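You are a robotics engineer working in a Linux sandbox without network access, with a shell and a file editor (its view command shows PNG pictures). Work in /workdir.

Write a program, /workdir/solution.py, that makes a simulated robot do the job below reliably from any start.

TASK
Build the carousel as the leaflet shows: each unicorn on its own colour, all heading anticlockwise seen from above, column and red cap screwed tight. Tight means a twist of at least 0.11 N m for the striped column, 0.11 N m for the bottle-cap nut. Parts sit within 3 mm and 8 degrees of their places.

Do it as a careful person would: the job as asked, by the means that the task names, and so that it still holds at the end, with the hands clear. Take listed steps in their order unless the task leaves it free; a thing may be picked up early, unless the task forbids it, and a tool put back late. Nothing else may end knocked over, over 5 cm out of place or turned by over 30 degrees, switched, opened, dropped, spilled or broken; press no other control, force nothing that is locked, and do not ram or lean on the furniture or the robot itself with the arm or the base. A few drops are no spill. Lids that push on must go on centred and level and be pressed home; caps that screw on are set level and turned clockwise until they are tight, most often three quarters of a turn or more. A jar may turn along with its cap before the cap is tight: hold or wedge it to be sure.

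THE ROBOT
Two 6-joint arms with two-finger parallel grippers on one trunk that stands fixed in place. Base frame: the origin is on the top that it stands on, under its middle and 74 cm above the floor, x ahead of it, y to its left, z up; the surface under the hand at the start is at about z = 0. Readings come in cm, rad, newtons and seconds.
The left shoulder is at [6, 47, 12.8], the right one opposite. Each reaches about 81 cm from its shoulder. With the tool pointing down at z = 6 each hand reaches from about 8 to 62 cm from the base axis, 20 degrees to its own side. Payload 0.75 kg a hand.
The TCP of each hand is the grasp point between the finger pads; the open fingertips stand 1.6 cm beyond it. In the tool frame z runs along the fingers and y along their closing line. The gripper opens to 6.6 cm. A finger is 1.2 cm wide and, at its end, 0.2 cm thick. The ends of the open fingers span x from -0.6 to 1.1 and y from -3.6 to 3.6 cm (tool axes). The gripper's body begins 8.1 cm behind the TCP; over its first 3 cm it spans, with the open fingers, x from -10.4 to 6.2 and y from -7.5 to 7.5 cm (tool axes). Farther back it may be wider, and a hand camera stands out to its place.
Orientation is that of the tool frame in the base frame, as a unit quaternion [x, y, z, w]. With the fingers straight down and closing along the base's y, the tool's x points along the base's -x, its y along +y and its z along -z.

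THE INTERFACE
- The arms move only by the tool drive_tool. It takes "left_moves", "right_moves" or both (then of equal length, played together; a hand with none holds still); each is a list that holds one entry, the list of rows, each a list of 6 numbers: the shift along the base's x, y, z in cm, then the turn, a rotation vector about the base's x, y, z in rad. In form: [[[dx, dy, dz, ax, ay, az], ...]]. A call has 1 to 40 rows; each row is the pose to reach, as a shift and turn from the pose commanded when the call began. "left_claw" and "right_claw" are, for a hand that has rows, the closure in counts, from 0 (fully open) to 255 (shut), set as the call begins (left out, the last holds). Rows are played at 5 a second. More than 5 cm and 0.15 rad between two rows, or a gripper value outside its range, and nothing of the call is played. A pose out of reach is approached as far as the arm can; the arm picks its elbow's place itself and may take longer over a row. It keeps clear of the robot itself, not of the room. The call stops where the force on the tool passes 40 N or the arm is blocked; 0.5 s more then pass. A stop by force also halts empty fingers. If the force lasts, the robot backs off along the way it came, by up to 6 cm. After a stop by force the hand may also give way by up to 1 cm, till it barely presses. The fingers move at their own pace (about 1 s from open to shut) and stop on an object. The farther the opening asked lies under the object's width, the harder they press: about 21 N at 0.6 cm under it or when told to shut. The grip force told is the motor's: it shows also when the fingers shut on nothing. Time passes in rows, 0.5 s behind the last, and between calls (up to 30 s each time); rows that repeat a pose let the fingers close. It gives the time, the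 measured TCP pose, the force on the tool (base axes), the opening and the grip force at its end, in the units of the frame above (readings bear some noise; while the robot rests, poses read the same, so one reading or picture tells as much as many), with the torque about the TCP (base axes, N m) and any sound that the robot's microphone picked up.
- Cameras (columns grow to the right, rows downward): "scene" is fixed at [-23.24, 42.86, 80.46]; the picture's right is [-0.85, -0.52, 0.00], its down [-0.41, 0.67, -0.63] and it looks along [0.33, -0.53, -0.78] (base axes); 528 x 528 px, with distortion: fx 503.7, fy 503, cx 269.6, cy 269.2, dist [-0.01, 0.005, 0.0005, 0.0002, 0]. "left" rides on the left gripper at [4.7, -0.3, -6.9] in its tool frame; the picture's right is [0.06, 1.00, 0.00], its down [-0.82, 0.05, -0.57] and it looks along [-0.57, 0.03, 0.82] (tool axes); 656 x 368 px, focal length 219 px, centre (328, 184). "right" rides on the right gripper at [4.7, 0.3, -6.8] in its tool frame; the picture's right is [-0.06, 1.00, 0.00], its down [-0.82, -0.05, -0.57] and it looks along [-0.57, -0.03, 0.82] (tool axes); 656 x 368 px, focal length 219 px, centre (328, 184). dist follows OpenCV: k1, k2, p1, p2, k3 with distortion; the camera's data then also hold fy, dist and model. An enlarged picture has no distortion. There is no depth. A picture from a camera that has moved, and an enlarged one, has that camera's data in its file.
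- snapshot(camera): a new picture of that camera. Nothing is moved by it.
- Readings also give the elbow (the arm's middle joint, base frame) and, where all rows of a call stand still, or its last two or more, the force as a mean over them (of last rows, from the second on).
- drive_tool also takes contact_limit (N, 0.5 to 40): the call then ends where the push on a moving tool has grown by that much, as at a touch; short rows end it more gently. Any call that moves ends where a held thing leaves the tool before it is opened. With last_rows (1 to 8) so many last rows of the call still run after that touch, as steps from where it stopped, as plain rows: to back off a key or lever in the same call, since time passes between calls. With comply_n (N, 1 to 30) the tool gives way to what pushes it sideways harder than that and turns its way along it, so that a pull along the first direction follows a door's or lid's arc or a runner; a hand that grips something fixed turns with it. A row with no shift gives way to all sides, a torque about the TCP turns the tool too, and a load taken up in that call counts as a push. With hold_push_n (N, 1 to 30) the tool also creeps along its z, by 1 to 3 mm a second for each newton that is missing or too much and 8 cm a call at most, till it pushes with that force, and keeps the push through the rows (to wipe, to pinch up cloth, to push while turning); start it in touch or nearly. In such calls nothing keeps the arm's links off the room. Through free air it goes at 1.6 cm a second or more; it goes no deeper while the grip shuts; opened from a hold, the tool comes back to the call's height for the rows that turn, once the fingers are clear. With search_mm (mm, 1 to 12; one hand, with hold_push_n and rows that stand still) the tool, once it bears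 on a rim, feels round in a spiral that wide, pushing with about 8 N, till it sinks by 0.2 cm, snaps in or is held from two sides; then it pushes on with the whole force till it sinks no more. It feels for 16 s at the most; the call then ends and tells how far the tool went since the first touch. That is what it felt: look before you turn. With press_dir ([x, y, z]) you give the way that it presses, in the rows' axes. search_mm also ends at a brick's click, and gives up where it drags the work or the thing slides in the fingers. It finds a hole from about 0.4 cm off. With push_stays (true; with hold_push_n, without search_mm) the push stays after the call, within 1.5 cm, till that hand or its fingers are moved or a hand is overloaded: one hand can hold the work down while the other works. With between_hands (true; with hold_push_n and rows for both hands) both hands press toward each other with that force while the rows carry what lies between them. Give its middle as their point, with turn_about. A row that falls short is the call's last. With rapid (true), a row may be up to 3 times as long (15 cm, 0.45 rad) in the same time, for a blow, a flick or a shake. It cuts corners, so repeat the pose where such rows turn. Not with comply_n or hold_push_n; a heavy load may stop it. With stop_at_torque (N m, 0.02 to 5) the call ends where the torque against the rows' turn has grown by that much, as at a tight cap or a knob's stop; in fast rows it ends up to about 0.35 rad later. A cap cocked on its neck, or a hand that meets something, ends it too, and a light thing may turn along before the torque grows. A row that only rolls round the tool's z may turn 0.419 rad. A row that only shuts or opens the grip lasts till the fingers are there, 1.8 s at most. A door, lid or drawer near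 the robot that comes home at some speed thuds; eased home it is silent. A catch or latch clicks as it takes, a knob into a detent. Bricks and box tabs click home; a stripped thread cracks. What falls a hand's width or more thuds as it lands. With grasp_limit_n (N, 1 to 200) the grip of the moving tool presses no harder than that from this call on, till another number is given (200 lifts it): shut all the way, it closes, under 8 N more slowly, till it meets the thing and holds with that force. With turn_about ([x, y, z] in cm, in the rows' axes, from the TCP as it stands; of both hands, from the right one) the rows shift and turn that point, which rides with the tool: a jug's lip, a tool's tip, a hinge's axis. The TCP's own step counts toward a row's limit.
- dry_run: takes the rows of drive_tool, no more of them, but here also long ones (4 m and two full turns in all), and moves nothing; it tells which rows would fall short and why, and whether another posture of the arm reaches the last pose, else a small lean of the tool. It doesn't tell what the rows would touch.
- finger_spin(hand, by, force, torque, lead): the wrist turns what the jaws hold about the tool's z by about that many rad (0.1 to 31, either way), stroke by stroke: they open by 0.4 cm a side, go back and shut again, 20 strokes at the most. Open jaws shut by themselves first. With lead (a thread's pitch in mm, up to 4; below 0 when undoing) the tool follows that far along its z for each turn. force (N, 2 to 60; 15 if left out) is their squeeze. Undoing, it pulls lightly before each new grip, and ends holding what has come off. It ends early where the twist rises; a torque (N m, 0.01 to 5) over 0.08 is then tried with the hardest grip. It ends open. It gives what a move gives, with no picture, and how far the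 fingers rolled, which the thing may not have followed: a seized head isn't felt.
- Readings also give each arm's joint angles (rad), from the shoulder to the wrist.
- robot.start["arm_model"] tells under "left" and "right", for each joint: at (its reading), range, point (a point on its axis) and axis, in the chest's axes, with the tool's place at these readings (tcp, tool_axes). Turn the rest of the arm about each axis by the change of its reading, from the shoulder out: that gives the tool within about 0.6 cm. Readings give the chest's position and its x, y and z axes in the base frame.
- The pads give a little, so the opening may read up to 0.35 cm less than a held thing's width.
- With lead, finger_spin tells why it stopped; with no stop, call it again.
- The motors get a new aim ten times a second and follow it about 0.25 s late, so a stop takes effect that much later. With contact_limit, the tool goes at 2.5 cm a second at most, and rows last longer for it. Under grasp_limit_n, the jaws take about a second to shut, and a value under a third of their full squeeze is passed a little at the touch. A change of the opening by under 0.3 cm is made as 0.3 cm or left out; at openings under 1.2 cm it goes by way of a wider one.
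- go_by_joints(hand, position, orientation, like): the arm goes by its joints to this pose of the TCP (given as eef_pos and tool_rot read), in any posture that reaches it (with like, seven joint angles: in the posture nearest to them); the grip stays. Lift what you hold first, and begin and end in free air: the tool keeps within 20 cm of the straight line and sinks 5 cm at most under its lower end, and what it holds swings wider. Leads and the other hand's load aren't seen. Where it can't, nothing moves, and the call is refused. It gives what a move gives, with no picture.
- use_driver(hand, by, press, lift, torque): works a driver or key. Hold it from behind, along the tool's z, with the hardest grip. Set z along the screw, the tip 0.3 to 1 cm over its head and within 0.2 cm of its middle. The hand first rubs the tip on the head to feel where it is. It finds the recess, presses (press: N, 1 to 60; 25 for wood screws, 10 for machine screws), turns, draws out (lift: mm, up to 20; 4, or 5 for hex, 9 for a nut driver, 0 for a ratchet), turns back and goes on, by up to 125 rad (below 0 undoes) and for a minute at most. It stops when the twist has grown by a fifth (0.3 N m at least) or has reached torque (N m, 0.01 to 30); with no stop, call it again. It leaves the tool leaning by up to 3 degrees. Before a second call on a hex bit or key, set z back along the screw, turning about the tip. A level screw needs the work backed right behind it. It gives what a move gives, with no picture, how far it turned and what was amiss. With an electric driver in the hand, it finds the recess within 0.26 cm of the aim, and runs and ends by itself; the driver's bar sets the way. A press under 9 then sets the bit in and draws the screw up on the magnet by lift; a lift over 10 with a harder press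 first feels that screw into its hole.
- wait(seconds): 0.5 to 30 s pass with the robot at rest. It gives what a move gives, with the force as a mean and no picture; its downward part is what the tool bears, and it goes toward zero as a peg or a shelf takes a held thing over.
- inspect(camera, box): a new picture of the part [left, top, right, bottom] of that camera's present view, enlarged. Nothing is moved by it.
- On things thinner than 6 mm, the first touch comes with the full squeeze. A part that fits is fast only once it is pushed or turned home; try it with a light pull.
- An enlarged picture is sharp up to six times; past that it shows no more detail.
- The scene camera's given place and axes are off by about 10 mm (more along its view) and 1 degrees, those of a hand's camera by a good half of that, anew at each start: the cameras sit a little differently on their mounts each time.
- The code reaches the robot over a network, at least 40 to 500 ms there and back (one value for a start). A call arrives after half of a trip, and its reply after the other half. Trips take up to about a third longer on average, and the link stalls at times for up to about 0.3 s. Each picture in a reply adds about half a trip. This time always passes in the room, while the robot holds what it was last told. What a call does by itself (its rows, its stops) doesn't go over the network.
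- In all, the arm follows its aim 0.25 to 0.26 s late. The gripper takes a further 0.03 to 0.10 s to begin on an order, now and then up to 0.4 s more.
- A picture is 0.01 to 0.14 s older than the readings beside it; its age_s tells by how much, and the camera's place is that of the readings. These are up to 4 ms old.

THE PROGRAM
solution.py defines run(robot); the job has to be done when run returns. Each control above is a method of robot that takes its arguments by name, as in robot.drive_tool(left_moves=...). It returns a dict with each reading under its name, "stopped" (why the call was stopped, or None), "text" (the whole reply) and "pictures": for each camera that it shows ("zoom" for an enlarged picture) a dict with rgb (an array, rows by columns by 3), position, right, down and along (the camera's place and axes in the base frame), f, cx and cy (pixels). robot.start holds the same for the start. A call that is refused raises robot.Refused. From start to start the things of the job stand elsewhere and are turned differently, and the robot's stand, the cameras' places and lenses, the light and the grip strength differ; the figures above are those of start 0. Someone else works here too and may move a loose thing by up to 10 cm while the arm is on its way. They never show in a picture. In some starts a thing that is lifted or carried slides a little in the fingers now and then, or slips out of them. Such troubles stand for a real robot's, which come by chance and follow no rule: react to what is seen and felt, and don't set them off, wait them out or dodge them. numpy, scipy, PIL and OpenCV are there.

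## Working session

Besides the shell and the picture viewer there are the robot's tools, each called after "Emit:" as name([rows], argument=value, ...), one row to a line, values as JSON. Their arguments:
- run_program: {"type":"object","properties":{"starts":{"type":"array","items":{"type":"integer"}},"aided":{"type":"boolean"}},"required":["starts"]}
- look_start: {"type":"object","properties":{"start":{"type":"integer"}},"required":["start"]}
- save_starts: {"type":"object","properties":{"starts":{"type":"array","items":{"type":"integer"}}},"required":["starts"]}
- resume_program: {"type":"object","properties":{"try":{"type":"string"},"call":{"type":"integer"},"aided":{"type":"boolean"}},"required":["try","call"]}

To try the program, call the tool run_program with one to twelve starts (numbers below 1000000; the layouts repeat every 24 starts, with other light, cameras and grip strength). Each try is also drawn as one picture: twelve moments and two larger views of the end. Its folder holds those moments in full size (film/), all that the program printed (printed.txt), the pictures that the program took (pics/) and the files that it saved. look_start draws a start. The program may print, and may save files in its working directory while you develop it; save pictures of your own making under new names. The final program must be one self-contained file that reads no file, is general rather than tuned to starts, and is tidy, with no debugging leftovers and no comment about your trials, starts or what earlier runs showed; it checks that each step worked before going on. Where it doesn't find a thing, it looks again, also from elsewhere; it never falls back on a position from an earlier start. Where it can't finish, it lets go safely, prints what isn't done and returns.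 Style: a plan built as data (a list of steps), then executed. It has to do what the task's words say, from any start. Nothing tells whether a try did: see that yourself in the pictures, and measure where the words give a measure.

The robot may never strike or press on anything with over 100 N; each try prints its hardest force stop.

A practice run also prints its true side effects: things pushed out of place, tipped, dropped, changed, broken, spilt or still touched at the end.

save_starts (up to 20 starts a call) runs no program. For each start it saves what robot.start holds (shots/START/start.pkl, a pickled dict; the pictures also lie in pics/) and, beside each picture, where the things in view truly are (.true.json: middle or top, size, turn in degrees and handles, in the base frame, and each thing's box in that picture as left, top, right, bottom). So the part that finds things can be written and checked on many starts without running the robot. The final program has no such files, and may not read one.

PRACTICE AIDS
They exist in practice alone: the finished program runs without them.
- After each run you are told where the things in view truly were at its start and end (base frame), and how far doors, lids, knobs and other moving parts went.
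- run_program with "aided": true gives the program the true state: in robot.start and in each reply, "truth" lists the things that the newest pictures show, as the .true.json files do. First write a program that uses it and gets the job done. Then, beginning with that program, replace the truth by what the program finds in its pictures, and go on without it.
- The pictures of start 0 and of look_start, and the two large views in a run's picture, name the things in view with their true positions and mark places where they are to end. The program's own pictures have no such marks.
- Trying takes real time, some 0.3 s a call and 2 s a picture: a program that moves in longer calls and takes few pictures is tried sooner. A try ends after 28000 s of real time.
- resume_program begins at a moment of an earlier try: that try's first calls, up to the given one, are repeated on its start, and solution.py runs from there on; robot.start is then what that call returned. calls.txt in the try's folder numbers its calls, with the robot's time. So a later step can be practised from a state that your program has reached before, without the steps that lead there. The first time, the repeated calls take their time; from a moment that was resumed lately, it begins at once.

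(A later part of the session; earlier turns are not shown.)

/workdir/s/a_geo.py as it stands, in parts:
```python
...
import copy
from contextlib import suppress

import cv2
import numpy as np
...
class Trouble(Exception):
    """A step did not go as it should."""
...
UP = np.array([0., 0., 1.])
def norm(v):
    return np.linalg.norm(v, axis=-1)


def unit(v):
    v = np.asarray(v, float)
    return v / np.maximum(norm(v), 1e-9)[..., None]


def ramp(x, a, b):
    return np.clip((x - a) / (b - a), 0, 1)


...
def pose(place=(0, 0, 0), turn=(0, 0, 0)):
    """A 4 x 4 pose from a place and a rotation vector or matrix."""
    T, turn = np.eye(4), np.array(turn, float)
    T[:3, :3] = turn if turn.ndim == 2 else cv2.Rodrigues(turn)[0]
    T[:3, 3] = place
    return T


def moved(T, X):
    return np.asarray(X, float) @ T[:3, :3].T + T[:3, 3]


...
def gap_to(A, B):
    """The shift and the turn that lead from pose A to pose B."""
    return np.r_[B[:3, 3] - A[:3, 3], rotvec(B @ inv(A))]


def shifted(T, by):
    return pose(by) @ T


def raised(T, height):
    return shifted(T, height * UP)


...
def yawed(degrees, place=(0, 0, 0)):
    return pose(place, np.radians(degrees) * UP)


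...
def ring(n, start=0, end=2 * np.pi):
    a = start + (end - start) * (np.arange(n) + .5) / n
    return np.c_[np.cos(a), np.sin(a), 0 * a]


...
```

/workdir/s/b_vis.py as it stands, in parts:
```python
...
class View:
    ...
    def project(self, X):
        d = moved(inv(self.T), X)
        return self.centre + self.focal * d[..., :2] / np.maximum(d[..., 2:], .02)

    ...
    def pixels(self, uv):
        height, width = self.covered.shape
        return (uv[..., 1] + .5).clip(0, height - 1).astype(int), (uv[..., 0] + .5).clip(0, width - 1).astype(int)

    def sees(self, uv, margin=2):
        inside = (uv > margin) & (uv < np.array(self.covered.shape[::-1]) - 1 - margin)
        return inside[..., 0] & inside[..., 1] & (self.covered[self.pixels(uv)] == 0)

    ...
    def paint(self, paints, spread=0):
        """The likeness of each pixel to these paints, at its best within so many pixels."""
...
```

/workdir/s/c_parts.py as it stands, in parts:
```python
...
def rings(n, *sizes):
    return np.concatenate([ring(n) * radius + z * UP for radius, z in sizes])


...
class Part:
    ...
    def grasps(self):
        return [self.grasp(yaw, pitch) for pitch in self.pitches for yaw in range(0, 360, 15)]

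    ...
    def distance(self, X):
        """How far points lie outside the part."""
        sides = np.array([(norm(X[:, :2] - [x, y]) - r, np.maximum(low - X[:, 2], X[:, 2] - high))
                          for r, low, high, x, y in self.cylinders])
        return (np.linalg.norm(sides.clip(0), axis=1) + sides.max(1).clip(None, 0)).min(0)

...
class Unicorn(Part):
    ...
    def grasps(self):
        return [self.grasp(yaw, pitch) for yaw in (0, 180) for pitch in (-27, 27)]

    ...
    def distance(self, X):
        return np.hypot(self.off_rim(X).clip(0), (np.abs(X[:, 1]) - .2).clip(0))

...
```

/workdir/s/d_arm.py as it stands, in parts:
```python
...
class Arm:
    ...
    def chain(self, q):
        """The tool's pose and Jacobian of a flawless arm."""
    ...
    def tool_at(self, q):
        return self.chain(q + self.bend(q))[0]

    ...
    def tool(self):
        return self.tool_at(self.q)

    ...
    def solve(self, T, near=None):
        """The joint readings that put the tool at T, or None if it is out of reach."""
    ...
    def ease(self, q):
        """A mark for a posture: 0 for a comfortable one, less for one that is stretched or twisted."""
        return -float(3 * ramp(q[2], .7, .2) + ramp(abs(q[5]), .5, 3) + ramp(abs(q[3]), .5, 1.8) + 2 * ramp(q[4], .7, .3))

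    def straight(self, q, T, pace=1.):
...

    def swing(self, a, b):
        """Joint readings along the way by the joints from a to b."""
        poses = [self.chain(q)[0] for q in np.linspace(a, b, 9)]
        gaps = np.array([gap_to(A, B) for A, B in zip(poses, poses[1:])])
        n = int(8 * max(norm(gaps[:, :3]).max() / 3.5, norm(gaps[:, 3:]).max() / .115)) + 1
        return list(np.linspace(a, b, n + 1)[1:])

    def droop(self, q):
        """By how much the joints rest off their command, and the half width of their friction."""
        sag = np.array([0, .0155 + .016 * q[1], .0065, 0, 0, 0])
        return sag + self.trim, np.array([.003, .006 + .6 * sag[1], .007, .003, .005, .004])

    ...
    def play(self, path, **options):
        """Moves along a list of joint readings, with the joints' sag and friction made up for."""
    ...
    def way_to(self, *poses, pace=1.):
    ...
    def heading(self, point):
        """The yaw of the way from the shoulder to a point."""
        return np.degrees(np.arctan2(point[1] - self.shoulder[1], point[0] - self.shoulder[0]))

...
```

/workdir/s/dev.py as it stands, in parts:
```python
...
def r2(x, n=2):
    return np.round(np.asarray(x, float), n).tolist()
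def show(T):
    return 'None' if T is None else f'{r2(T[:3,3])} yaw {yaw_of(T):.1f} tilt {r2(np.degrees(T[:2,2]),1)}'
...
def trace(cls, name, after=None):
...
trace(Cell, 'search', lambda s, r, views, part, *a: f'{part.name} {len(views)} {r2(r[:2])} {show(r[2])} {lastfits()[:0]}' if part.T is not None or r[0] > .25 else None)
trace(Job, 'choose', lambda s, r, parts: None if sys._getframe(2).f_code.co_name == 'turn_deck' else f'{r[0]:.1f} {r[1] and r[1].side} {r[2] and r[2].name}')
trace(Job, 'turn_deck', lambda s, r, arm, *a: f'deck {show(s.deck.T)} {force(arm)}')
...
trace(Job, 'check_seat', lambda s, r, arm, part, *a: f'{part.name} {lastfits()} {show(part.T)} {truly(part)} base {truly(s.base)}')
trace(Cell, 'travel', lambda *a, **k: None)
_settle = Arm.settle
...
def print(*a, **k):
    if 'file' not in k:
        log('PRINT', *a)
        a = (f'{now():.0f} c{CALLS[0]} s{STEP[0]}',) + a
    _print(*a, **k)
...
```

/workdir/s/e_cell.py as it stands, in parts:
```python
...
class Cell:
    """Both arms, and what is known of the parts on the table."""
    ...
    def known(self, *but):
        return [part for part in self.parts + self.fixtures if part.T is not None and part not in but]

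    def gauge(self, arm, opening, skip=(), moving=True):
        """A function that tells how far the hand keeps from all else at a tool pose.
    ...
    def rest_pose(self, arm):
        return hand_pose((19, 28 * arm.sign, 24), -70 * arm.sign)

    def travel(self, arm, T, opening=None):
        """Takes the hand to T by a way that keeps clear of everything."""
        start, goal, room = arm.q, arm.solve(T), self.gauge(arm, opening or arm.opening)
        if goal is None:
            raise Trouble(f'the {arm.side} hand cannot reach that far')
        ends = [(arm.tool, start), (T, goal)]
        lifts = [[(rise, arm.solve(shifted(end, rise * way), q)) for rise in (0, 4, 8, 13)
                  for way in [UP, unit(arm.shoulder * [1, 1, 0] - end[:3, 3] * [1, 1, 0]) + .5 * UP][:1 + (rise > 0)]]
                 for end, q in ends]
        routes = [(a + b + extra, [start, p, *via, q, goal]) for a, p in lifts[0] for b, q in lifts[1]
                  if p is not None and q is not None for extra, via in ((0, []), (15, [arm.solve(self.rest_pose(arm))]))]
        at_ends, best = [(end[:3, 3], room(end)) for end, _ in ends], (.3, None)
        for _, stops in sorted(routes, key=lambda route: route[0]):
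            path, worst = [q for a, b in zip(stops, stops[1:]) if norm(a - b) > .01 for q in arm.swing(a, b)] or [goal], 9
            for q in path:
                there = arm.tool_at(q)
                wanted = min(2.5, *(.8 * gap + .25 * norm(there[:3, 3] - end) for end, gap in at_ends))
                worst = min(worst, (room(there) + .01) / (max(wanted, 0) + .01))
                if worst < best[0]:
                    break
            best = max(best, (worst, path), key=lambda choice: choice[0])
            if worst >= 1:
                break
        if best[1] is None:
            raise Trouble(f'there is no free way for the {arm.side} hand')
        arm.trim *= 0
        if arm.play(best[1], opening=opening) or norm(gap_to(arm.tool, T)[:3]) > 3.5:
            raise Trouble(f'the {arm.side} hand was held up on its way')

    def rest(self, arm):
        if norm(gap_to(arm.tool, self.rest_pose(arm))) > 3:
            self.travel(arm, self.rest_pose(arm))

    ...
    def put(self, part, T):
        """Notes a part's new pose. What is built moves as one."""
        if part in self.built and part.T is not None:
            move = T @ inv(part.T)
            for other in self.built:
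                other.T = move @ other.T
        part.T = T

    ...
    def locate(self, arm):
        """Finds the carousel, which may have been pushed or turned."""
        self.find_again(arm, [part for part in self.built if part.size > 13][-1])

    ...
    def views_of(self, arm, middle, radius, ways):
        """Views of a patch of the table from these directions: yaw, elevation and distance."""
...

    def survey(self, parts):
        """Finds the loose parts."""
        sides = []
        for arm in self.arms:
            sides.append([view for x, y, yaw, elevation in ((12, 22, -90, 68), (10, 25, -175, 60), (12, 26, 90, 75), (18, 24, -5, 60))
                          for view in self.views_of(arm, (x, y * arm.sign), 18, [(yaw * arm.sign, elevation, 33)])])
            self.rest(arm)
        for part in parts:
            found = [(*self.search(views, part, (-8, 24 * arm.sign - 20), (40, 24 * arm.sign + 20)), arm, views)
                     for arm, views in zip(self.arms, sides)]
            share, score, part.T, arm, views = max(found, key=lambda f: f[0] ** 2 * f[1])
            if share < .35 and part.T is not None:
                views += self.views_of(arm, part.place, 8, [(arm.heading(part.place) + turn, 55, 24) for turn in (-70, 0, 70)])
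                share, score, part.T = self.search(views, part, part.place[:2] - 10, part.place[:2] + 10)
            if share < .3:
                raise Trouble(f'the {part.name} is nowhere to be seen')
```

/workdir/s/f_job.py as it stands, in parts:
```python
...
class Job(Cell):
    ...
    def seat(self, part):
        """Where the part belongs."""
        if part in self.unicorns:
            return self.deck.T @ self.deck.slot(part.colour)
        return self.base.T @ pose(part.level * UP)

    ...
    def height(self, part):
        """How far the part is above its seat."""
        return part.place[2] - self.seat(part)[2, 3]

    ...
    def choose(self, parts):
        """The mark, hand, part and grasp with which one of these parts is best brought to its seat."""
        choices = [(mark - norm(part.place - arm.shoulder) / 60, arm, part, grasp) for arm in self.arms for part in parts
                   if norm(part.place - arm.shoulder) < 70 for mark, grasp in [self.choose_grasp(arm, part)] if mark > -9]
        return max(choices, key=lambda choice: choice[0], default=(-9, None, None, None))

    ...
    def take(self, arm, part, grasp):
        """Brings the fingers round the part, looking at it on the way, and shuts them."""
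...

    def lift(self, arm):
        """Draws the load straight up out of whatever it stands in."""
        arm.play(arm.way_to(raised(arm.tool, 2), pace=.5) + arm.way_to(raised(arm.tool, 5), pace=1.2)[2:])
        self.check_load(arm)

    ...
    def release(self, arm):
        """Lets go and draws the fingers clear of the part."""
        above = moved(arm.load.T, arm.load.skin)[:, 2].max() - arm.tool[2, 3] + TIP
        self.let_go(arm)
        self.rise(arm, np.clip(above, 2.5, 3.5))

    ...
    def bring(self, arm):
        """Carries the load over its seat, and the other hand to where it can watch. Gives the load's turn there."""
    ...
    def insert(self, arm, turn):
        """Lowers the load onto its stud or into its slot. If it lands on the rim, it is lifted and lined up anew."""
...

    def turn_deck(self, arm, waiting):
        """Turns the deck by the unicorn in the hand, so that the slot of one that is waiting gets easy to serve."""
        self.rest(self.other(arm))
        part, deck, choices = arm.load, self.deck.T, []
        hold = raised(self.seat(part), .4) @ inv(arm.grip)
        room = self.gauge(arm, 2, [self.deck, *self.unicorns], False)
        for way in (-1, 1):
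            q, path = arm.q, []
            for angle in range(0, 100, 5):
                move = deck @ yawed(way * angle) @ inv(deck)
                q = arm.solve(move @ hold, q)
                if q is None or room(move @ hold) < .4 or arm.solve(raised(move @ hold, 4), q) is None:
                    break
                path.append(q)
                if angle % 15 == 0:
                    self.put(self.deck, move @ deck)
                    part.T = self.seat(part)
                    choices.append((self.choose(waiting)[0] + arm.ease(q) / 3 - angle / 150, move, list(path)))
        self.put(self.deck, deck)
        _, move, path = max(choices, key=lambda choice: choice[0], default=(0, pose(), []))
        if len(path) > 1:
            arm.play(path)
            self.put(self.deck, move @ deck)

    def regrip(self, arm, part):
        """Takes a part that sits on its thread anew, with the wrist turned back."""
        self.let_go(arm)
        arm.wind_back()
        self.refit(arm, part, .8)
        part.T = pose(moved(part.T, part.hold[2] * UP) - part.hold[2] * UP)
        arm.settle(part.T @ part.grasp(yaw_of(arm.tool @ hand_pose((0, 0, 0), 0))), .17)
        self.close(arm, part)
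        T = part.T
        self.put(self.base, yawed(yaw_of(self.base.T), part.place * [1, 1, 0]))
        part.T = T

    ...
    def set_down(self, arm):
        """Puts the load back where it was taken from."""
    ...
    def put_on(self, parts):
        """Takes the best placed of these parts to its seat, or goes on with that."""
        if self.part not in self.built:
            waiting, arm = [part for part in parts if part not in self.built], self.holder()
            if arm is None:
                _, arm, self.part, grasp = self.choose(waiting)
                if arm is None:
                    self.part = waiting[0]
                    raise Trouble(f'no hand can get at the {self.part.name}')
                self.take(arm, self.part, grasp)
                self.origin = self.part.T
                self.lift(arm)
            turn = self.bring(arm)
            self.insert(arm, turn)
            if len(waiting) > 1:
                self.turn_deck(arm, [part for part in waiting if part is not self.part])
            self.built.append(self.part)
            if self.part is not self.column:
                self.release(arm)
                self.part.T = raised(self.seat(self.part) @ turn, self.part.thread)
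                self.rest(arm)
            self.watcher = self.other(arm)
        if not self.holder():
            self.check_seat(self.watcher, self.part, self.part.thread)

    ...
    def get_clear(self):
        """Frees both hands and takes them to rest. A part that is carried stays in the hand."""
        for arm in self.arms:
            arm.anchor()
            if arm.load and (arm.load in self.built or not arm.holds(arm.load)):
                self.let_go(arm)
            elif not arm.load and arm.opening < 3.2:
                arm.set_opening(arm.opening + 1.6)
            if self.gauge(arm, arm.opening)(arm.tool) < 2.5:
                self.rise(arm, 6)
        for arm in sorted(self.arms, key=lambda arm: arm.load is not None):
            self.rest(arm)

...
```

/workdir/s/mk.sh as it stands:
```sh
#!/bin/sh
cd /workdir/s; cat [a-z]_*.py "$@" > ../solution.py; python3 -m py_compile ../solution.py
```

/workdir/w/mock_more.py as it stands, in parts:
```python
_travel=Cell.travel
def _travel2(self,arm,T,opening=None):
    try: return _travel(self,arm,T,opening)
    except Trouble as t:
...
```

```bash
cd /workdir/s; python3 - <<'EOF'
s=open('a_geo.py').read()
s=s.replace("from contextlib import suppress\n","from contextlib import suppress\nfrom functools import cache\n")
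open('a_geo.py','w').write(s)

s=open('e_cell.py').read()
a=s.index("        ends = [(arm.tool, start), (T, goal)]"); b=s.index("        arm.trim *= 0")
s=s[:a]+'''        ends, via = [(end, room(end)) for end in (arm.tool, T)], tuple(arm.solve(self.rest_pose(arm)))

        @cache
        def freedom(a, b):
            """The least share of the wanted gap that the hand keeps between two postures."""
            worst = 1
            for there in map(arm.tool_at, arm.swing(a, b)):
                wanted = min(2.5, *(.8 * gap + .25 * norm(there[:3, 3] - end[:3, 3]) for end, gap in ends))
                worst = min(worst, (room(there) + .01) / (max(wanted, 0) + .01))
                if worst < .3:
                    break
            return worst

        def exits(end, q):
            steps = [0 * UP] + [far * way for far in (4, 8, 13) for way in (UP, *unit(ring(6) + .6 * UP))]
            return [(2 * norm(step) - step[2], tuple(p)) for step in steps for p in [arm.solve(shifted(end, step), q)] if p is not None]

        best, way, start, goal, last = .3, None, tuple(start), tuple(goal), exits(T, goal)
        for _, stops in sorted((a + b + 15 * len(more), [start, p, *more, q, goal])
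                               for a, p in exits(arm.tool, np.array(start)) for b, q in last for more in ([], [via])):
            legs = [(a, b) for a, b in zip(stops, stops[1:]) if norm(np.subtract(a, b)) > .01]
            if best < 1 and all(freedom(*leg) > best for leg in legs[-1:] + legs):
                best, way = min([freedom(*leg) for leg in legs], default=1), [q for leg in legs for q in arm.swing(*leg)] or [np.array(goal)]
        if way is None:
            raise Trouble(f'there is no free way for the {arm.side} hand')
'''+s[b:]
s=s.replace("arm.play(best[1], opening=opening)","arm.play(way, opening=opening)")
s=s.replace("""    def survey(self, parts):""","""    def bare_spot(self, arm, part, avoid):
        \"\"\"A pose for the part on the bare table, near where it is and far from other parts.\"\"\"
        places = np.array([(x, y * arm.sign, 0) for x in range(10, 33, 2) for y in range(10, 41, 2)], float)
        radius, score = norm(part.skin[:, :2]).max(), np.zeros(len(places))
        for view in self.views_of(arm, (22, 25 * arm.sign), 18, [(arm.heading(places.mean(0)) + turn, 70, 33) for turn in (0, 60)]):
            uv = view.project(places[:, None] + rings(12, (radius / 2, 0), (radius + 1.5, 0)))
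            score = np.maximum(score, (view.paint('grey')[view.pixels(uv)] * view.sees(uv)).mean(1))
        gaps = np.min([other.distance(moved(inv(other.T), places + UP)) for other in self.known(part)], axis=0) - radius
        marks = np.minimum(gaps, 5) + np.minimum(norm(places - avoid.place), 14) - norm(places - part.place) / 4
        return [pose(places[k]) for k in np.argsort(-marks) if score[k] > .9 and gaps[k] > 2]

    def survey(self, parts):""")
open('e_cell.py','w').write(s)

s=open('f_job.py').read()
a=s.index("    def turn_deck("); b=s.index("    def regrip(")
s=s[:a]+'''    def deck_marks(self, waiting):
        """How well one of the waiting unicorns could be served, for each turn of the deck."""
        deck, marks = self.deck.T, {}
        for angle in range(-90, 91, 15):
            self.put(self.deck, deck @ yawed(angle))
            marks[angle] = self.choose(waiting)[0] - abs(angle) / 150
        self.put(self.deck, deck)
        return marks

    def best_turn(self, arm, hold, marks):
        """The best turn that a hand holding a unicorn at this tool pose can give the deck: mark, angle and path."""
        room, deck, best = self.gauge(arm, 2, [self.deck, *self.unicorns], False), self.deck.T, (-99, 0, [])
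        for way in (-1, 1):
            q, path = None, []
            for angle in way * np.arange(0, 95, 5):
                T = deck @ yawed(angle) @ inv(deck) @ hold
                q = arm.solve(T, q)
                if q is None or room(T) < .4 or arm.solve(raised(T, 4), q) is None:
                    break
                path.append(q)
                if angle in marks:
                    best = max(best, (marks[angle] + arm.ease(q) / 3, angle, list(path)), key=lambda choice: choice[0])
        return best

    def turn_deck(self, arm, marks):
        """Turns the deck by the unicorn in the hand, so that the slot of one that is waiting gets easy to serve."""
        self.rest(self.other(arm))
        _, angle, path = self.best_turn(arm, raised(arm.tool, .4 - self.height(arm.load)), marks)
        if angle:
            arm.play(path)
            self.put(self.deck, self.deck.T @ yawed(angle))

    def make_way(self, waiting):
        """Makes one of these parts easy to serve: sets aside what is in the way, or turns the deck by a unicorn on it."""
        for other in self.known(*self.built, *self.unicorns, *self.fixtures, *waiting):
            was, other.T = other.T, None
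            freed, other.T = self.choose(waiting)[2], was
            _, arm, _, grasp = self.choose([other]) if freed else (0, None, None, None)
            if arm is not None:
                spots = [T @ yawed(yaw) for T in self.bare_spot(arm, other, freed) for yaw in range(0, 360, 45)]
                room = self.gauge(arm, other.width + 1.6, [other], False)
                for T in spots:
                    if room(T @ grasp) > 1.5 and arm.solve(T @ grasp) is not None:
                        self.pick(arm, other, grasp)
                        self.origin = raised(T, -.1)
                        return self.set_down(arm)
        marks = self.deck_marks(waiting) if waiting[0].flat else {}
        choices = [(self.best_turn(arm, part.T @ grasp, marks)[0], arm, part, grasp) for part in self.built if part.flat and marks
                   for arm in self.arms for grasp in part.grasps() if self.gauge(arm, 2, [part], False)(part.T @ grasp) > .4]
        mark, arm, part, grasp = max(choices, key=lambda choice: choice[0], default=(-9, None, None, None))
        if mark > -9:
            self.take(arm, part, grasp)
            self.turn_deck(arm, marks)
            self.release(arm)
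            part.T = self.seat(part)
            self.rest(arm)
            self.locate(arm)

'''+s[b:]
s=s.replace('''    def lift(self, arm):
        """Draws the load straight up out of whatever it stands in."""
        arm.play(arm.way_to(raised(arm.tool, 2), pace=.5) + arm.way_to(raised(arm.tool, 5), pace=1.2)[2:])
''','''    def pick(self, arm, part, grasp):
        """Takes the part and draws it straight up out of whatever it stands in."""
        self.take(arm, part, grasp)
        self.origin = part.T
        arm.play(arm.way_to(raised(arm.tool, 2), pace=.5) + arm.way_to(raised(arm.tool, 5), pace=1.2)[2:])
''')
s=s.replace('''                _, arm, self.part, grasp = self.choose(waiting)
                if arm is None:
                    self.part = waiting[0]
                    raise Trouble(f'no hand can get at the {self.part.name}')
                self.take(arm, self.part, grasp)
                self.origin = self.part.T
                self.lift(arm)
            turn = self.bring(arm)
            self.insert(arm, turn)
            if len(waiting) > 1:
                self.turn_deck(arm, [part for part in waiting if part is not self.part])
            self.built.append(self.part)
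''','''                choice = self.choose(waiting)
                if choice[1] is None:
                    self.make_way(waiting)
                    choice = self.choose(waiting)
                _, arm, self.part, grasp = choice
                if arm is None:
                    self.part = waiting[0]
                    raise Trouble(f'no hand can get at the {self.part.name}')
                self.pick(arm, self.part, grasp)
            turn = self.bring(arm)
            self.insert(arm, turn)
            self.built.append(self.part)
            if len(waiting) > 1:
                self.turn_deck(arm, self.deck_marks([part for part in waiting if part is not self.part]))
''')
open('f_job.py','w').write(s)
s=open('d_arm.py').read()
s=s.replace("+ 2 * ramp(q[4], .7, .3))","+ 2 * ramp(q[4], .7, .3)\n                      + ramp(q[4], 1.9, 2.2))")
open('d_arm.py','w').write(s)
s=open('dev.py').read()
s=s.replace("== 'turn_deck' else","in ('deck_marks', 'make_way') else")
s=s.replace("trace(Cell, 'travel'","trace(Job, 'make_way')\ntrace(Job, 'set_down', lambda s, r, arm: show(s.origin))\ntrace(Cell, 'travel'")
open('dev.py','w').write(s)
EOF
cd ../w; export OMP_NUM_THREADS=1 OPENBLAS_NUM_THREADS=1 PYTHONUNBUFFERED=1 STOP=1; for k in 1 4 9 11 13 17; do echo $k; done | xargs -P 2 -I{} sh -c 'python3 mock.py {} 2>&1 | sed "s/^/{}: /" | cut -c1-300| head -12'
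```

```text
4: 634 c277 s10 TRAVEL rest put_on None [20.5, -7.4, 13.4] [0.45, 0.05, -0.89] [1.47, 0.8, 0.72, -0.47, 1.62, 1.55] room 1.02 -> [19.0, 28.0, 24.0] [0.0, -0.0, -1.0] [0.97, -0.42, 1.95, -0.0, 1.62, -0.25] room 4.00 other [22.0, -17.0, 14.0]
1: 355 c164 s6 row out of reach [1.29, 0.82, 0.57, 0.33, 2.09, 0.78] ['rest', 'outer', '_travel2', 'travel', 'play']
1: 754 c334 s15 The carousel is built.
1: 754 c334 s15 wall 30
11: 349 c163 s6 TRAVEL rest put_on None [21.4, -7.4, 13.4] [-0.41, -0.18, -0.89] [1.13, 0.82, 0.67, 0.47, 1.65, 1.59] room 0.88 -> [19.0, 28.0, 24.0] [0.0, -0.0, -1.0] [0.97, -0.43, 1.95, -0.0, 1.62, -0.25] room 4.00 other [19.0, -28.0, 24.0]
9: 734 c334 s15 The carousel is built.
9: 734 c334 s15 wall 27
13: 746 c337 s15 The carousel is built.
13: 746 c337 s15 wall 30
17: 786 c350 s15 The carousel is built.
17: 786 c350 s15 wall 29
```

```bash
cd /workdir/w; cat >> mock_more.py <<'EOF'
if os.environ.get('DBG'):
    def _travel3(self,arm,T,opening=None):
        try: return _travel(self,arm,T,opening)
        except Trouble as t:
            room=self.gauge(arm,opening or arm.opening); q=arm.q; end=arm.tool
            print('base',show(self.base.T),'tool',r2(end[:3,3]),r2(end[:3,0]),r2(end[:3,2]),arm.opening)
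            for far in (2,4,8,13):
                for way in (UP,*unit(ring(6)+.6*UP)):
                    p=arm.solve(shifted(end,far*way),q)
                    if p is not None: print(far,r2(way,1),r2([room(arm.tool_at(x)) for x in arm.swing(q,p)],1),r2([room(arm.tool_at(x)) for x in arm.swing(p,arm.solve(T))],1))
            os._exit(0)
    Cell.travel=_travel3
EOF
export OMP_NUM_THREADS=1 OPENBLAS_NUM_THREADS=1 PYTHONUNBUFFERED=1 DBG=1; python3 mock.py 11 | cut -c1-200
```

```text
349 c163 s6 base [18.52, -2.59, 0.0] yaw -45.0 tilt [0.0, 0.0] tool [21.41, -7.43, 13.4] [-0.81, -0.36, 0.45] [-0.41, -0.18, -0.89] 1.94
349 c163 s6 2 [0.0, 0.0, 1.0] [1.0] [1.2, 1.8, 2.2, 2.8, 3.6, 4.0, 4.0, 4.0, 4.0, 4.0, 4.0, 4.0, 4.0, 4.0, 4.0, 4.0]
349 c163 s6 2 [0.7, 0.4, 0.5] [0.7] [0.8, 0.9, 1.2, 2.1, 2.6, 3.2, 4.0, 4.0, 4.0, 4.0, 4.0, 4.0, 4.0, 4.0, 4.0, 4.0]
349 c163 s6 2 [0.0, 0.9, 0.5] [0.9] [0.4, 1.6, 2.2, 3.3, 3.8, 4.0, 4.0, 4.0, 4.0, 4.0, 4.0, 4.0, 4.0, 4.0, 4.0]
349 c163 s6 2 [-0.7, 0.4, 0.5] [0.4] [0.0, 0.3, 1.0, 2.1, 4.0, 4.0, 4.0, 4.0, 4.0, 4.0, 4.0, 4.0, 4.0, 4.0, 4.0, 4.0]
349 c163 s6 2 [-0.7, -0.4, 0.5] [1.8] [1.3, 0.7, 1.0, 1.6, 3.1, 4.0, 4.0, 4.0, 4.0, 4.0, 4.0, 4.0, 4.0, 4.0, 4.0, 4.0]
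349 c163 s6 4 [0.7, 0.4, 0.5] [0.7, 0.6] [0.7, 0.8, 0.9, 1.4, 2.0, 2.7, 3.6, 4.0, 4.0, 4.0, 4.0, 4.0, 4.0, 4.0, 4.0, 4.0]
349 c163 s6 4 [0.0, 0.9, 0.5] [0.9, 0.1] [0.7, 1.8, 2.8, 3.6, 4.0, 4.0, 4.0, 4.0, 4.0, 4.0, 4.0, 4.0, 4.0, 4.0, 4.0, 4.0]
349 c163 s6 4 [-0.7, 0.4, 0.5] [0.5, 0.0] [0.0, 0.4, 0.2, 2.4, 4.0, 4.0, 4.0, 4.0, 4.0, 4.0, 4.0, 4.0, 4.0, 4.0, 4.0, 4.0]
349 c163 s6 4 [-0.7, -0.4, 0.5] [1.9, 2.1] [1.8, 1.3, 0.4, 1.6, 2.9, 4.0, 4.0, 4.0, 4.0, 4.0, 4.0, 4.0, 4.0, 4.0, 4.0, 4.0]
349 c163 s6 8 [0.7, 0.4, 0.5] [0.7, 0.5, 0.4] [0.5, 0.6, 0.7, 0.9, 1.5, 2.9, 4.0, 4.0, 4.0, 4.0, 4.0, 4.0, 4.0, 4.0, 4.0, 4.0]
349 c163 s6 8 [0.0, 0.9, 0.5] [0.9, 0.3, 1.5] [2.1, 2.7, 3.5, 4.0, 4.0, 4.0, 4.0, 4.0, 4.0, 4.0, 4.0, 4.0, 4.0, 4.0, 4.0, 4.0]
349 c163 s6 8 [-0.7, 0.4, 0.5] [0.3, 0.0, 0.9] [0.5, 0.8, 2.5, 4.0, 4.0, 4.0, 4.0, 4.0, 4.0, 4.0, 4.0, 4.0, 4.0, 4.0, 4.0, 4.0]
349 c163 s6 13 [0.0, 0.9, 0.5] [0.9, 1.0, 1.6, 2.5] [3.0, 3.7, 4.0, 4.0, 4.0, 4.0, 4.0, 4.0, 4.0, 4.0, 4.0, 4.0, 4.0, 4.0, 4.0, 4.0]
349 c163 s6 13 [-0.7, 0.4, 0.5] [0.2, 0.0, 2.3, 4.0] [4.0, 4.0, 4.0, 4.0, 4.0, 4.0, 4.0, 4.0, 4.0, 4.0, 4.0, 4.0, 4.0, 4.0, 4.0, 4.0]
```

```bash
cd /workdir/s; grep -n 'swing' [a-z]_*.py | cut -c1-100; python3 - <<'EOF'
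s=open('d_arm.py').read()
a=s.index("    def swing("); b=s.index("    def droop(")
s=s[:a]+'''    def rows(self, a, b):
        """How many rows the way by the joints from a to b takes at full pace."""
        poses = [self.chain(q)[0] for q in np.linspace(a, b, 9)]
        gaps = np.array([gap_to(A, B) for A, B in zip(poses, poses[1:])])
        return int(8 * max(norm(gaps[:, :3]).max() / 3.5, norm(gaps[:, 3:]).max() / .115)) + 1

'''+s[b:]
open('d_arm.py','w').write(s)
s=open('e_cell.py').read()
a=s.index("        @cache\n"); b=s.index("        if way is None:")
s=s[:a]+'''        @cache
        def sweep(a, b):
            """The least share of the wanted gap that the hand keeps from a to b, and its path, slow where it is narrow."""
            worst, path, done, rows, gap = 1, [], 0, arm.rows(a, b), room(arm.tool_at(np.array(a)))
            while done < rows and worst > .3:
                done = min(done + np.clip(gap / 2.5, .35, 1), rows)
                path.append(a + np.subtract(b, a) * done / rows)
                there = arm.tool_at(path[-1])
                gap, wanted = room(there), min(2.5, *(.8 * had + .2 * norm(there[:3, 3] - end[:3, 3]) for end, had in ends))
                worst = min(worst, (gap + .01) / (max(wanted, 0) + .01))
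            return worst, path

        def exits(end, q):
            steps = [0 * UP] + [far * way for far in (2, 4, 8, 13) for way in (UP, *unit(ring(6) + .6 * UP))]
            return [(2 * norm(step) - step[2], tuple(p)) for step in steps
                    for p in [arm.solve(shifted(end, step), q)] if p is not None]

        best, way, first, last = .3, None, exits(arm.tool, start), exits(T, goal)
        for _, stops in sorted((a + b + 15 * len(more), [tuple(start), p, *more, q, tuple(goal)])
                               for a, p in first for b, q in last for more in ([], [via])):
            legs = [(a, b) for a, b in zip(stops, stops[1:]) if norm(np.subtract(a, b)) > .01] or [(stops[0], stops[-1])]
            if best < 1 and all(sweep(*leg)[0] > best for leg in legs[-1:] + legs):
                best, way = min(sweep(*leg)[0] for leg in legs), [q for leg in legs for q in sweep(*leg)[1]]
'''+s[b:]
open('e_cell.py','w').write(s)
EOF
cd ../w; export OMP_NUM_THREADS=1 OPENBLAS_NUM_THREADS=1 PYTHONUNBUFFERED=1 STOP=1; seq 0 23 | xargs -P 2 -I{} sh -c 'python3 mock.py {} 2>&1 | sed "s/^/{}: /" | grep -v -E "out of reach|is built" | cut -c1-300| head -3'
```

```text
d_arm.py:134:            swing = wrap(np.arctan2(wrist[1], wrist[0]) - np.arctan2(was[1], was[0])) *
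d_arm.py:135:            q = np.array([self.zero[0] + swing, norm(wrist) / 30 - 1.5, 3.6 - norm(wris
d_arm.py:168:    def swing(self, a, b):
e_cell.py:60:            for there in map(arm.tool_at, arm.swing(a, b)):
e_cell.py:76:                best, way = min([freedom(*leg) for leg in legs], default=1), [q for leg
1: 604 c259 s10 TRAVEL rest put_on None [16.3, 9.3, 13.4] [0.45, 0.02, -0.89] [1.55, 0.81, 0.69, -0.47, 1.6, 1.47] room 1.02 -> [19.0, -28.0, 24.0] [0.0, 0.0, -1.0] [0.97, -0.42, 1.95, -0.0, 1.62, -0.25] room 4.00 other [19.0, 18.0, 14.0]
0: 754 c334 s15 wall 43
3: 472 c208 s8 TRAVEL bring put_on blue unicorn [7.9, 14.9, 10.5] [0.0, 0.45, -0.89] [1.54, 0.67, 1.05, 0.02, 0.95, -0.05] room 1.46 -> [10.0, -1.8, 12.4] [-0.05, 0.45, -0.89] [1.44, 0.1, 1.87, 0.16, 0.71, -0.34] room 1.43 other [19.0, 28.0, 24.0]
2: 765 c342 s15 wall 42
4: 798 c355 s15 wall 48
5: 758 c339 s15 wall 39
6: 749 c335 s15 wall 39
7: 744 c333 s15 wall 38
9: 738 c334 s15 wall 38
8: 753 c336 s15 wall 43
10: 748 c335 s15 wall 39
11: 736 c332 s15 wall 41
12: 749 c340 s15 wall 44
13: 751 c337 s15 wall 46
14: 743 c336 s15 wall 41
15: 765 c337 s15 wall 46
16: 731 c332 s15 wall 41
17: 795 c353 s15 wall 46
18: 771 c349 s15 wall 38
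19: 752 c336 s15 wall 44
20: 744 c336 s15 wall 36
21: 735 c329 s15 wall 41
22: 738 c333 s15 wall 40
23: 757 c337 s15 wall 38
```

```bash
cd /workdir/w; python3 - <<'EOF'
s=open('mock_more.py').read()
s=s.replace("arm.swing(q,p)","np.linspace(q,p,4)").replace("arm.swing(p,arm.solve(T))","np.linspace(p,arm.solve(T),14)")
open('mock_more.py','w').write(s)
EOF
export OMP_NUM_THREADS=1 OPENBLAS_NUM_THREADS=1 PYTHONUNBUFFERED=1 DBG=1; (python3 mock.py 3 | cut -c1-170 > o3.txt &  python3 mock.py 1 | cut -c1-170 > o1.txt; wait); cat o3.txt | head -12; cat o1.txt | head -16; grep choose mock/3/log.txt mock/1/log.txt | cut -c1-80
```

```text
7 c4 s0 row out of reach [0.98, 0.76, 0.42, -0.0, 1.98, 0.98] ['rest', 'outer', '_travel3', 'travel', 'play']
472 c208 s8 base [15.53, -1.17, 0.0] yaw -30.0 tilt [0.0, 0.0] tool [7.87, 14.89, 10.46] [0.0, -0.89, -0.45] [0.0, 0.45, -0.89] 0.25
472 c208 s8 2 [0.0, 0.0, 1.0] [1.5, 1.5, 1.4, 1.4] [1.4, 1.5, 1.6, 0.9, 0.2, 0.0, 0.0, 0.0, 0.0, 0.0, 0.0, 0.0, 0.4, 1.4]
472 c208 s8 2 [0.7, 0.4, 0.5] [1.5, 2.1, 2.5, 3.0] [3.0, 2.9, 2.2, 1.5, 0.9, 0.4, 0.0, 0.0, 0.0, 0.0, 0.0, 0.0, 0.5, 1.4]
472 c208 s8 2 [0.0, 0.9, 0.5] [1.5, 1.8, 1.9, 2.1] [2.1, 1.9, 2.0, 1.9, 1.0, 0.5, 0.0, 0.0, 0.0, 0.0, 0.0, 0.0, 0.4, 1.4]
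472 c208 s8 2 [-0.7, 0.4, 0.5] [1.5, 1.2, 0.9, 0.6] [0.6, 0.5, 0.7, 1.0, 0.2, 0.0, 0.0, 0.0, 0.0, 0.0, 0.0, 0.0, 0.4, 1.4]
472 c208 s8 2 [-0.7, -0.4, 0.5] [1.5, 1.0, 0.5, 0.0] [0.0, 0.1, 0.4, 0.0, 0.0, 0.0, 0.0, 0.0, 0.0, 0.0, 0.0, 0.0, 0.4, 1.4]
472 c208 s8 2 [-0.0, -0.9, 0.5] [1.5, 1.4, 1.2, 1.1] [1.1, 0.4, 0.0, 0.0, 0.0, 0.0, 0.0, 0.0, 0.0, 0.0, 0.0, 0.1, 0.4, 1.4]
472 c208 s8 2 [0.7, -0.4, 0.5] [1.5, 1.9, 2.2, 2.5] [2.5, 1.6, 1.0, 0.4, 0.2, 0.0, 0.0, 0.0, 0.0, 0.0, 0.0, 0.0, 0.5, 1.4]
472 c208 s8 4 [0.0, 0.0, 1.0] [1.5, 1.4, 1.5, 1.4] [1.4, 1.5, 1.2, 0.4, 0.0, 0.0, 0.0, 0.0, 0.0, 0.0, 0.0, 0.0, 0.5, 1.4]
472 c208 s8 4 [0.7, 0.4, 0.5] [1.5, 2.5, 3.5, 3.4] [3.4, 3.0, 2.9, 2.7, 1.8, 1.0, 0.6, 0.3, 0.2, 0.0, 0.0, 0.1, 0.5, 1.4]
472 c208 s8 4 [0.0, 0.9, 0.5] [1.5, 2.0, 2.5, 3.2] [3.2, 3.1, 2.9, 2.8, 2.2, 1.0, 0.0, 0.0, 0.0, 0.0, 0.0, 0.0, 0.3, 1.4]
365 c166 s6 row out of reach [1.29, 0.84, 0.53, 0.34, 2.12, 0.79] ['rest', 'outer', '_travel3', 'travel', 'play']
604 c259 s10 base [16.61, 3.66, -0.0] yaw 60.0 tilt [0.0, 0.0] tool [16.26, 9.25, 13.41] [-0.89, -0.05, -0.45] [0.45, 0.02, -0.89] 1.94
604 c259 s10 2 [0.0, 0.0, 1.0] [1.0, 1.3, 1.8, 2.2] [2.2, 0.4, 1.1, 2.4, 4.0, 4.0, 4.0, 4.0, 4.0, 4.0, 4.0, 4.0, 4.0, 4.0]
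604 c259 s10 2 [0.7, 0.4, 0.5] [1.0, 1.4, 2.0, 2.3] [2.3, 0.6, 1.9, 3.2, 4.0, 4.0, 4.0, 4.0, 4.0, 4.0, 4.0, 4.0, 4.0, 4.0]
604 c259 s10 2 [-0.7, 0.4, 0.5] [1.0, 0.7, 0.9, 0.7] [0.7, 1.5, 0.1, 1.6, 4.0, 4.0, 4.0, 4.0, 4.0, 4.0, 4.0, 4.0, 4.0, 4.0]
604 c259 s10 2 [-0.7, -0.4, 0.5] [1.0, 0.8, 0.9, 0.7] [0.7, 0.0, 0.4, 1.1, 4.0, 4.0, 4.0, 4.0, 4.0, 4.0, 4.0, 4.0, 4.0, 4.0]
604 c259 s10 2 [-0.0, -0.9, 0.5] [1.0, 0.9, 0.7, 0.2] [0.2, 0.0, 0.0, 2.1, 4.0, 4.0, 4.0, 4.0, 4.0, 4.0, 4.0, 4.0, 4.0, 4.0]
604 c259 s10 2 [0.7, -0.4, 0.5] [1.0, 1.2, 1.0, 0.7] [0.7, 0.0, 1.0, 2.6, 4.0, 4.0, 4.0, 4.0, 4.0, 4.0, 4.0, 4.0, 4.0, 4.0]
604 c259 s10 4 [0.0, 0.0, 1.0] [1.0, 1.8, 2.6, 2.6] [2.6, 1.2, 2.3, 3.6, 4.0, 4.0, 4.0, 4.0, 4.0, 4.0, 4.0, 4.0, 4.0, 4.0]
604 c259 s10 4 [-0.7, -0.4, 0.5] [1.0, 0.9, 0.9, 0.1] [0.1, 0.3, 0.0, 1.8, 4.0, 4.0, 4.0, 4.0, 4.0, 4.0, 4.0, 4.0, 4.0, 4.0]
604 c259 s10 4 [-0.0, -0.9, 0.5] [1.0, 0.8, 0.0, 0.0] [0.0, 0.1, 0.2, 3.7, 4.0, 4.0, 4.0, 4.0, 4.0, 4.0, 4.0, 4.0, 4.0, 4.0]
604 c259 s10 4 [0.7, -0.4, 0.5] [1.0, 1.0, 0.4, 0.0] [0.0, 0.6, 2.1, 4.0, 4.0, 4.0, 4.0, 4.0, 4.0, 4.0, 4.0, 4.0, 4.0, 4.0]
604 c259 s10 8 [-0.7, -0.4, 0.5] [1.0, 0.9, 0.0, 0.0] [0.0, 0.0, 0.1, 1.3, 3.0, 4.0, 4.0, 4.0, 4.0, 4.0, 4.0, 4.0, 4.0, 4.0]
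604 c259 s10 8 [-0.0, -0.9, 0.5] [1.0, 0.2, 0.0, 0.0] [0.0, 1.1, 3.0, 4.0, 4.0, 4.0, 4.0, 4.0, 4.0, 4.0, 4.0, 4.0, 4.0, 4.0]
604 c259 s10 8 [0.7, -0.4, 0.5] [1.0, 0.5, 0.0, 1.9] [1.9, 3.5, 4.0, 4.0, 4.0, 4.0, 4.0, 4.0, 4.0, 4.0, 4.0, 4.0, 4.0, 4.0]
604 c259 s10 13 [-0.7, -0.4, 0.5] [1.0, 0.3, 0.0, 0.0] [0.0, 0.0, 0.0, 0.0, 1.0, 4.0, 4.0, 4.0, 4.0, 4.0, 4.0, 4.0, 4.0, 4.0]
mock/3/log.txt:134 c54 choose 2.8 left spacer
mock/3/log.txt:184 c78 choose 3.6 right deck
mock/3/log.txt:240 c104 choose 4.4 left column
mock/3/log.txt:326 c149 choose 2.6 left yellow unicorn
mock/3/log.txt:390 c174 choose 2.4 left pink unicorn
mock/3/log.txt:453 c199 choose 2.4 right blue unicorn
mock/1/log.txt:131 c53 choose 3.1 left spacer
mock/1/log.txt:184 c77 choose 3.7 right deck
mock/1/log.txt:234 c100 choose 4.4 left column
mock/1/log.txt:318 c145 choose 3.0 left green unicorn
mock/1/log.txt:375 c168 choose 2.8 left pink unicorn
mock/1/log.txt:431 c190 choose 2.0 left blue unicorn
mock/1/log.txt:496 c215 choose 2.8 left yellow unicorn
mock/1/log.txt:561 c241 choose 1.9 right purple unicorn
```

```bash
cd /workdir/s; python3 - <<'EOF'
s=open('e_cell.py').read()
a=s.index("    def travel("); b=s.index("    def rest(")
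s=s[:a]+'''    def way(self, arm, goal, room):
        """Joint readings along a short way to the goal that keeps clear of everything, or None."""
        start = arm.q
        ends = [(end[:3, 3], room(end)) for end in (arm.tool_at(start), arm.tool_at(goal))]

        @cache
        def sweep(a, b):
            """The least share of the wanted gap that the hand keeps from a to b, and its path, slow where it is narrow."""
            worst, path, done, rows, gap = 1, [], 0, arm.rows(a, b), room(arm.tool_at(np.array(a)))
            while done < rows and worst > .3 and norm(np.subtract(b, a)) > .01:
                done = min(done + np.clip(gap / 2.5, .35, 1), rows)
                path.append(a + np.subtract(b, a) * done / rows)
                there = arm.tool_at(path[-1])
                gap, wanted = room(there), min(2.5, *(.8 * had + .2 * norm(there[:3, 3] - end) for end, had in ends))
                worst = min(worst, (gap + .01) / (max(wanted, 0) + .01))
            return worst, path

        def around(q, *distances):
            """Postures above and beside this one, each after the cost of going there."""
            steps = [far * way for far in distances for way in (UP, *unit(ring(6) + .6 * UP))[:7 if far else 1]]
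            return [(2 * norm(step) - step[2], tuple(p)) for step in steps
                    for p in [arm.solve(shifted(arm.tool_at(q), step), q)] if p is not None]

        best, way, first, last = .3, None, around(start, 0, 2, 4, 8, 13), around(goal, 0, 2, 4, 8, 13)
        vias = [(0, []), (15, [tuple(arm.solve(self.rest_pose(arm)))])] + [(c + 8, [v]) for c, v in around((start + goal) / 2, 10)]
        for _, stops in sorted((a + b + c, [tuple(start), p, *via, q, tuple(goal)]) for a, p in first for b, q in last for c, via in vias):
            legs = list(zip(stops, stops[1:]))
            if best < 1 and all(sweep(*leg)[0] > best for leg in legs[-1:] + legs):
                best, way = min(sweep(*leg)[0] for leg in legs), [q for leg in legs for q in sweep(*leg)[1]] or [goal]
        return way

    def travel(self, arm, T, opening=None):
        """Takes the hand to T through free air."""
        goal = arm.solve(T)
        way = None if goal is None else self.way(arm, goal, self.gauge(arm, opening or arm.opening))
        if way is None:
            raise Trouble(f'there is no free way for the {arm.side} hand')
        arm.trim *= 0
        if arm.play(way, opening=opening) or norm(gap_to(arm.tool, T)[:3]) > 3.5:
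            raise Trouble(f'the {arm.side} hand was held up on its way')

'''+s[b:]
open('e_cell.py','w').write(s)
s=open('f_job.py').read()
s=s.replace("(mark - norm(part.place - arm.shoulder) / 60, arm","(mark - 3 * ramp(norm(part.place - arm.shoulder), 35, 65), arm")
s=s.replace("""                if choice[1] is None:
                    self.make_way(waiting)""","""                if choice[0] < 0:
                    self.make_way(waiting, choice[0] + 1.5)""")
s=s.replace('''    def make_way(self, waiting):
        """Makes one of these parts easy to serve: sets aside what is in the way, or turns the deck by a unicorn on it."""''','''    def make_way(self, waiting, least):
        """Gets the mark for serving one of these parts above the least, if setting a part aside or turning the deck does."""''')
s=s.replace("""            freed, other.T = self.choose(waiting)[2], was
            _, arm, _, grasp = self.choose([other]) if freed else (0, None, None, None)
""","""            (mark, _, freed, _), other.T = self.choose(waiting), was
            _, arm, _, grasp = self.choose([other]) if mark > least else (0, None, None, None)
""")
s=s.replace("        if mark > -9:\n            self.take(","        if mark > least:\n            self.take(")
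s=s.replace("""        for arm in sorted(self.arms, key=lambda arm: arm.load is not None):
            self.rest(arm)""","""        for arm in sorted(self.arms, key=lambda arm: -arm.tool[2, 3] if not arm.load else 0):
            self.rest(arm)""")
open('f_job.py','w').write(s)
EOF
cd ../w; export OMP_NUM_THREADS=1 OPENBLAS_NUM_THREADS=1 PYTHONUNBUFFERED=1 STOP=1; for k in 1 3 4 11 17 9; do echo $k; done | xargs -P 2 -I{} sh -c 'python3 mock.py {} 2>&1 | sed "s/^/{}: /" | grep -v -E "out of reach|is built" | cut -c1-300| head -3'; for k in 1 3 4 11 17 9; do echo $k $(grep -E 'choose|make_way' mock/$k/log.txt | cut -d' ' -f3-6 | sed 's/choose//'); done
```

```text
3: 773 c341 s15 wall 43
1: 758 c335 s15 wall 48
4: 761 c338 s15 wall 40
11: 739 c333 s15 wall 41
17: 800 c354 s15 wall 47
9: 756 c341 s15 wall 43
1 3.5 left spacer 4.1 right deck 5.0 left column 3.2 left green 3.2 left pink 2.5 left blue 3.2 left yellow 2.1 left purple 4.2 right canopy 3.9 left cap
3 3.3 left spacer 4.1 right deck 4.7 left column 3.1 left yellow 2.8 left pink 3.0 left green 1.9 left purple 1.0 left blue 4.3 right canopy 3.9 left cap
4 4.4 left spacer 4.1 right deck 4.7 left column 3.1 left green 2.7 left pink 2.6 left yellow 3.3 left purple 1.0 left blue 4.3 right canopy 2.4 left cap
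11 3.4 left spacer 4.1 right deck 4.7 left column 2.8 left green 3.2 left pink 2.1 left purple 3.0 left yellow 0.9 left blue 4.3 right canopy 3.3 left cap
17 -9.0 None None make_way 3.5 left spacer 4.1 right deck 4.9 left column 2.4 left purple 3.3 left yellow 3.0 left pink 2.0 left green 1.3 left blue 4.3 right canopy 3.1 left cap
9 3.9 left spacer 4.1 right deck 4.6 left column 2.7 left yellow 2.8 left green 2.7 left pink 1.7 left purple 2.5 left blue 4.3 right canopy 3.1 left cap
```

```bash
cd /workdir/s; ./mk.sh dev.py
```

```text
(no output)
```

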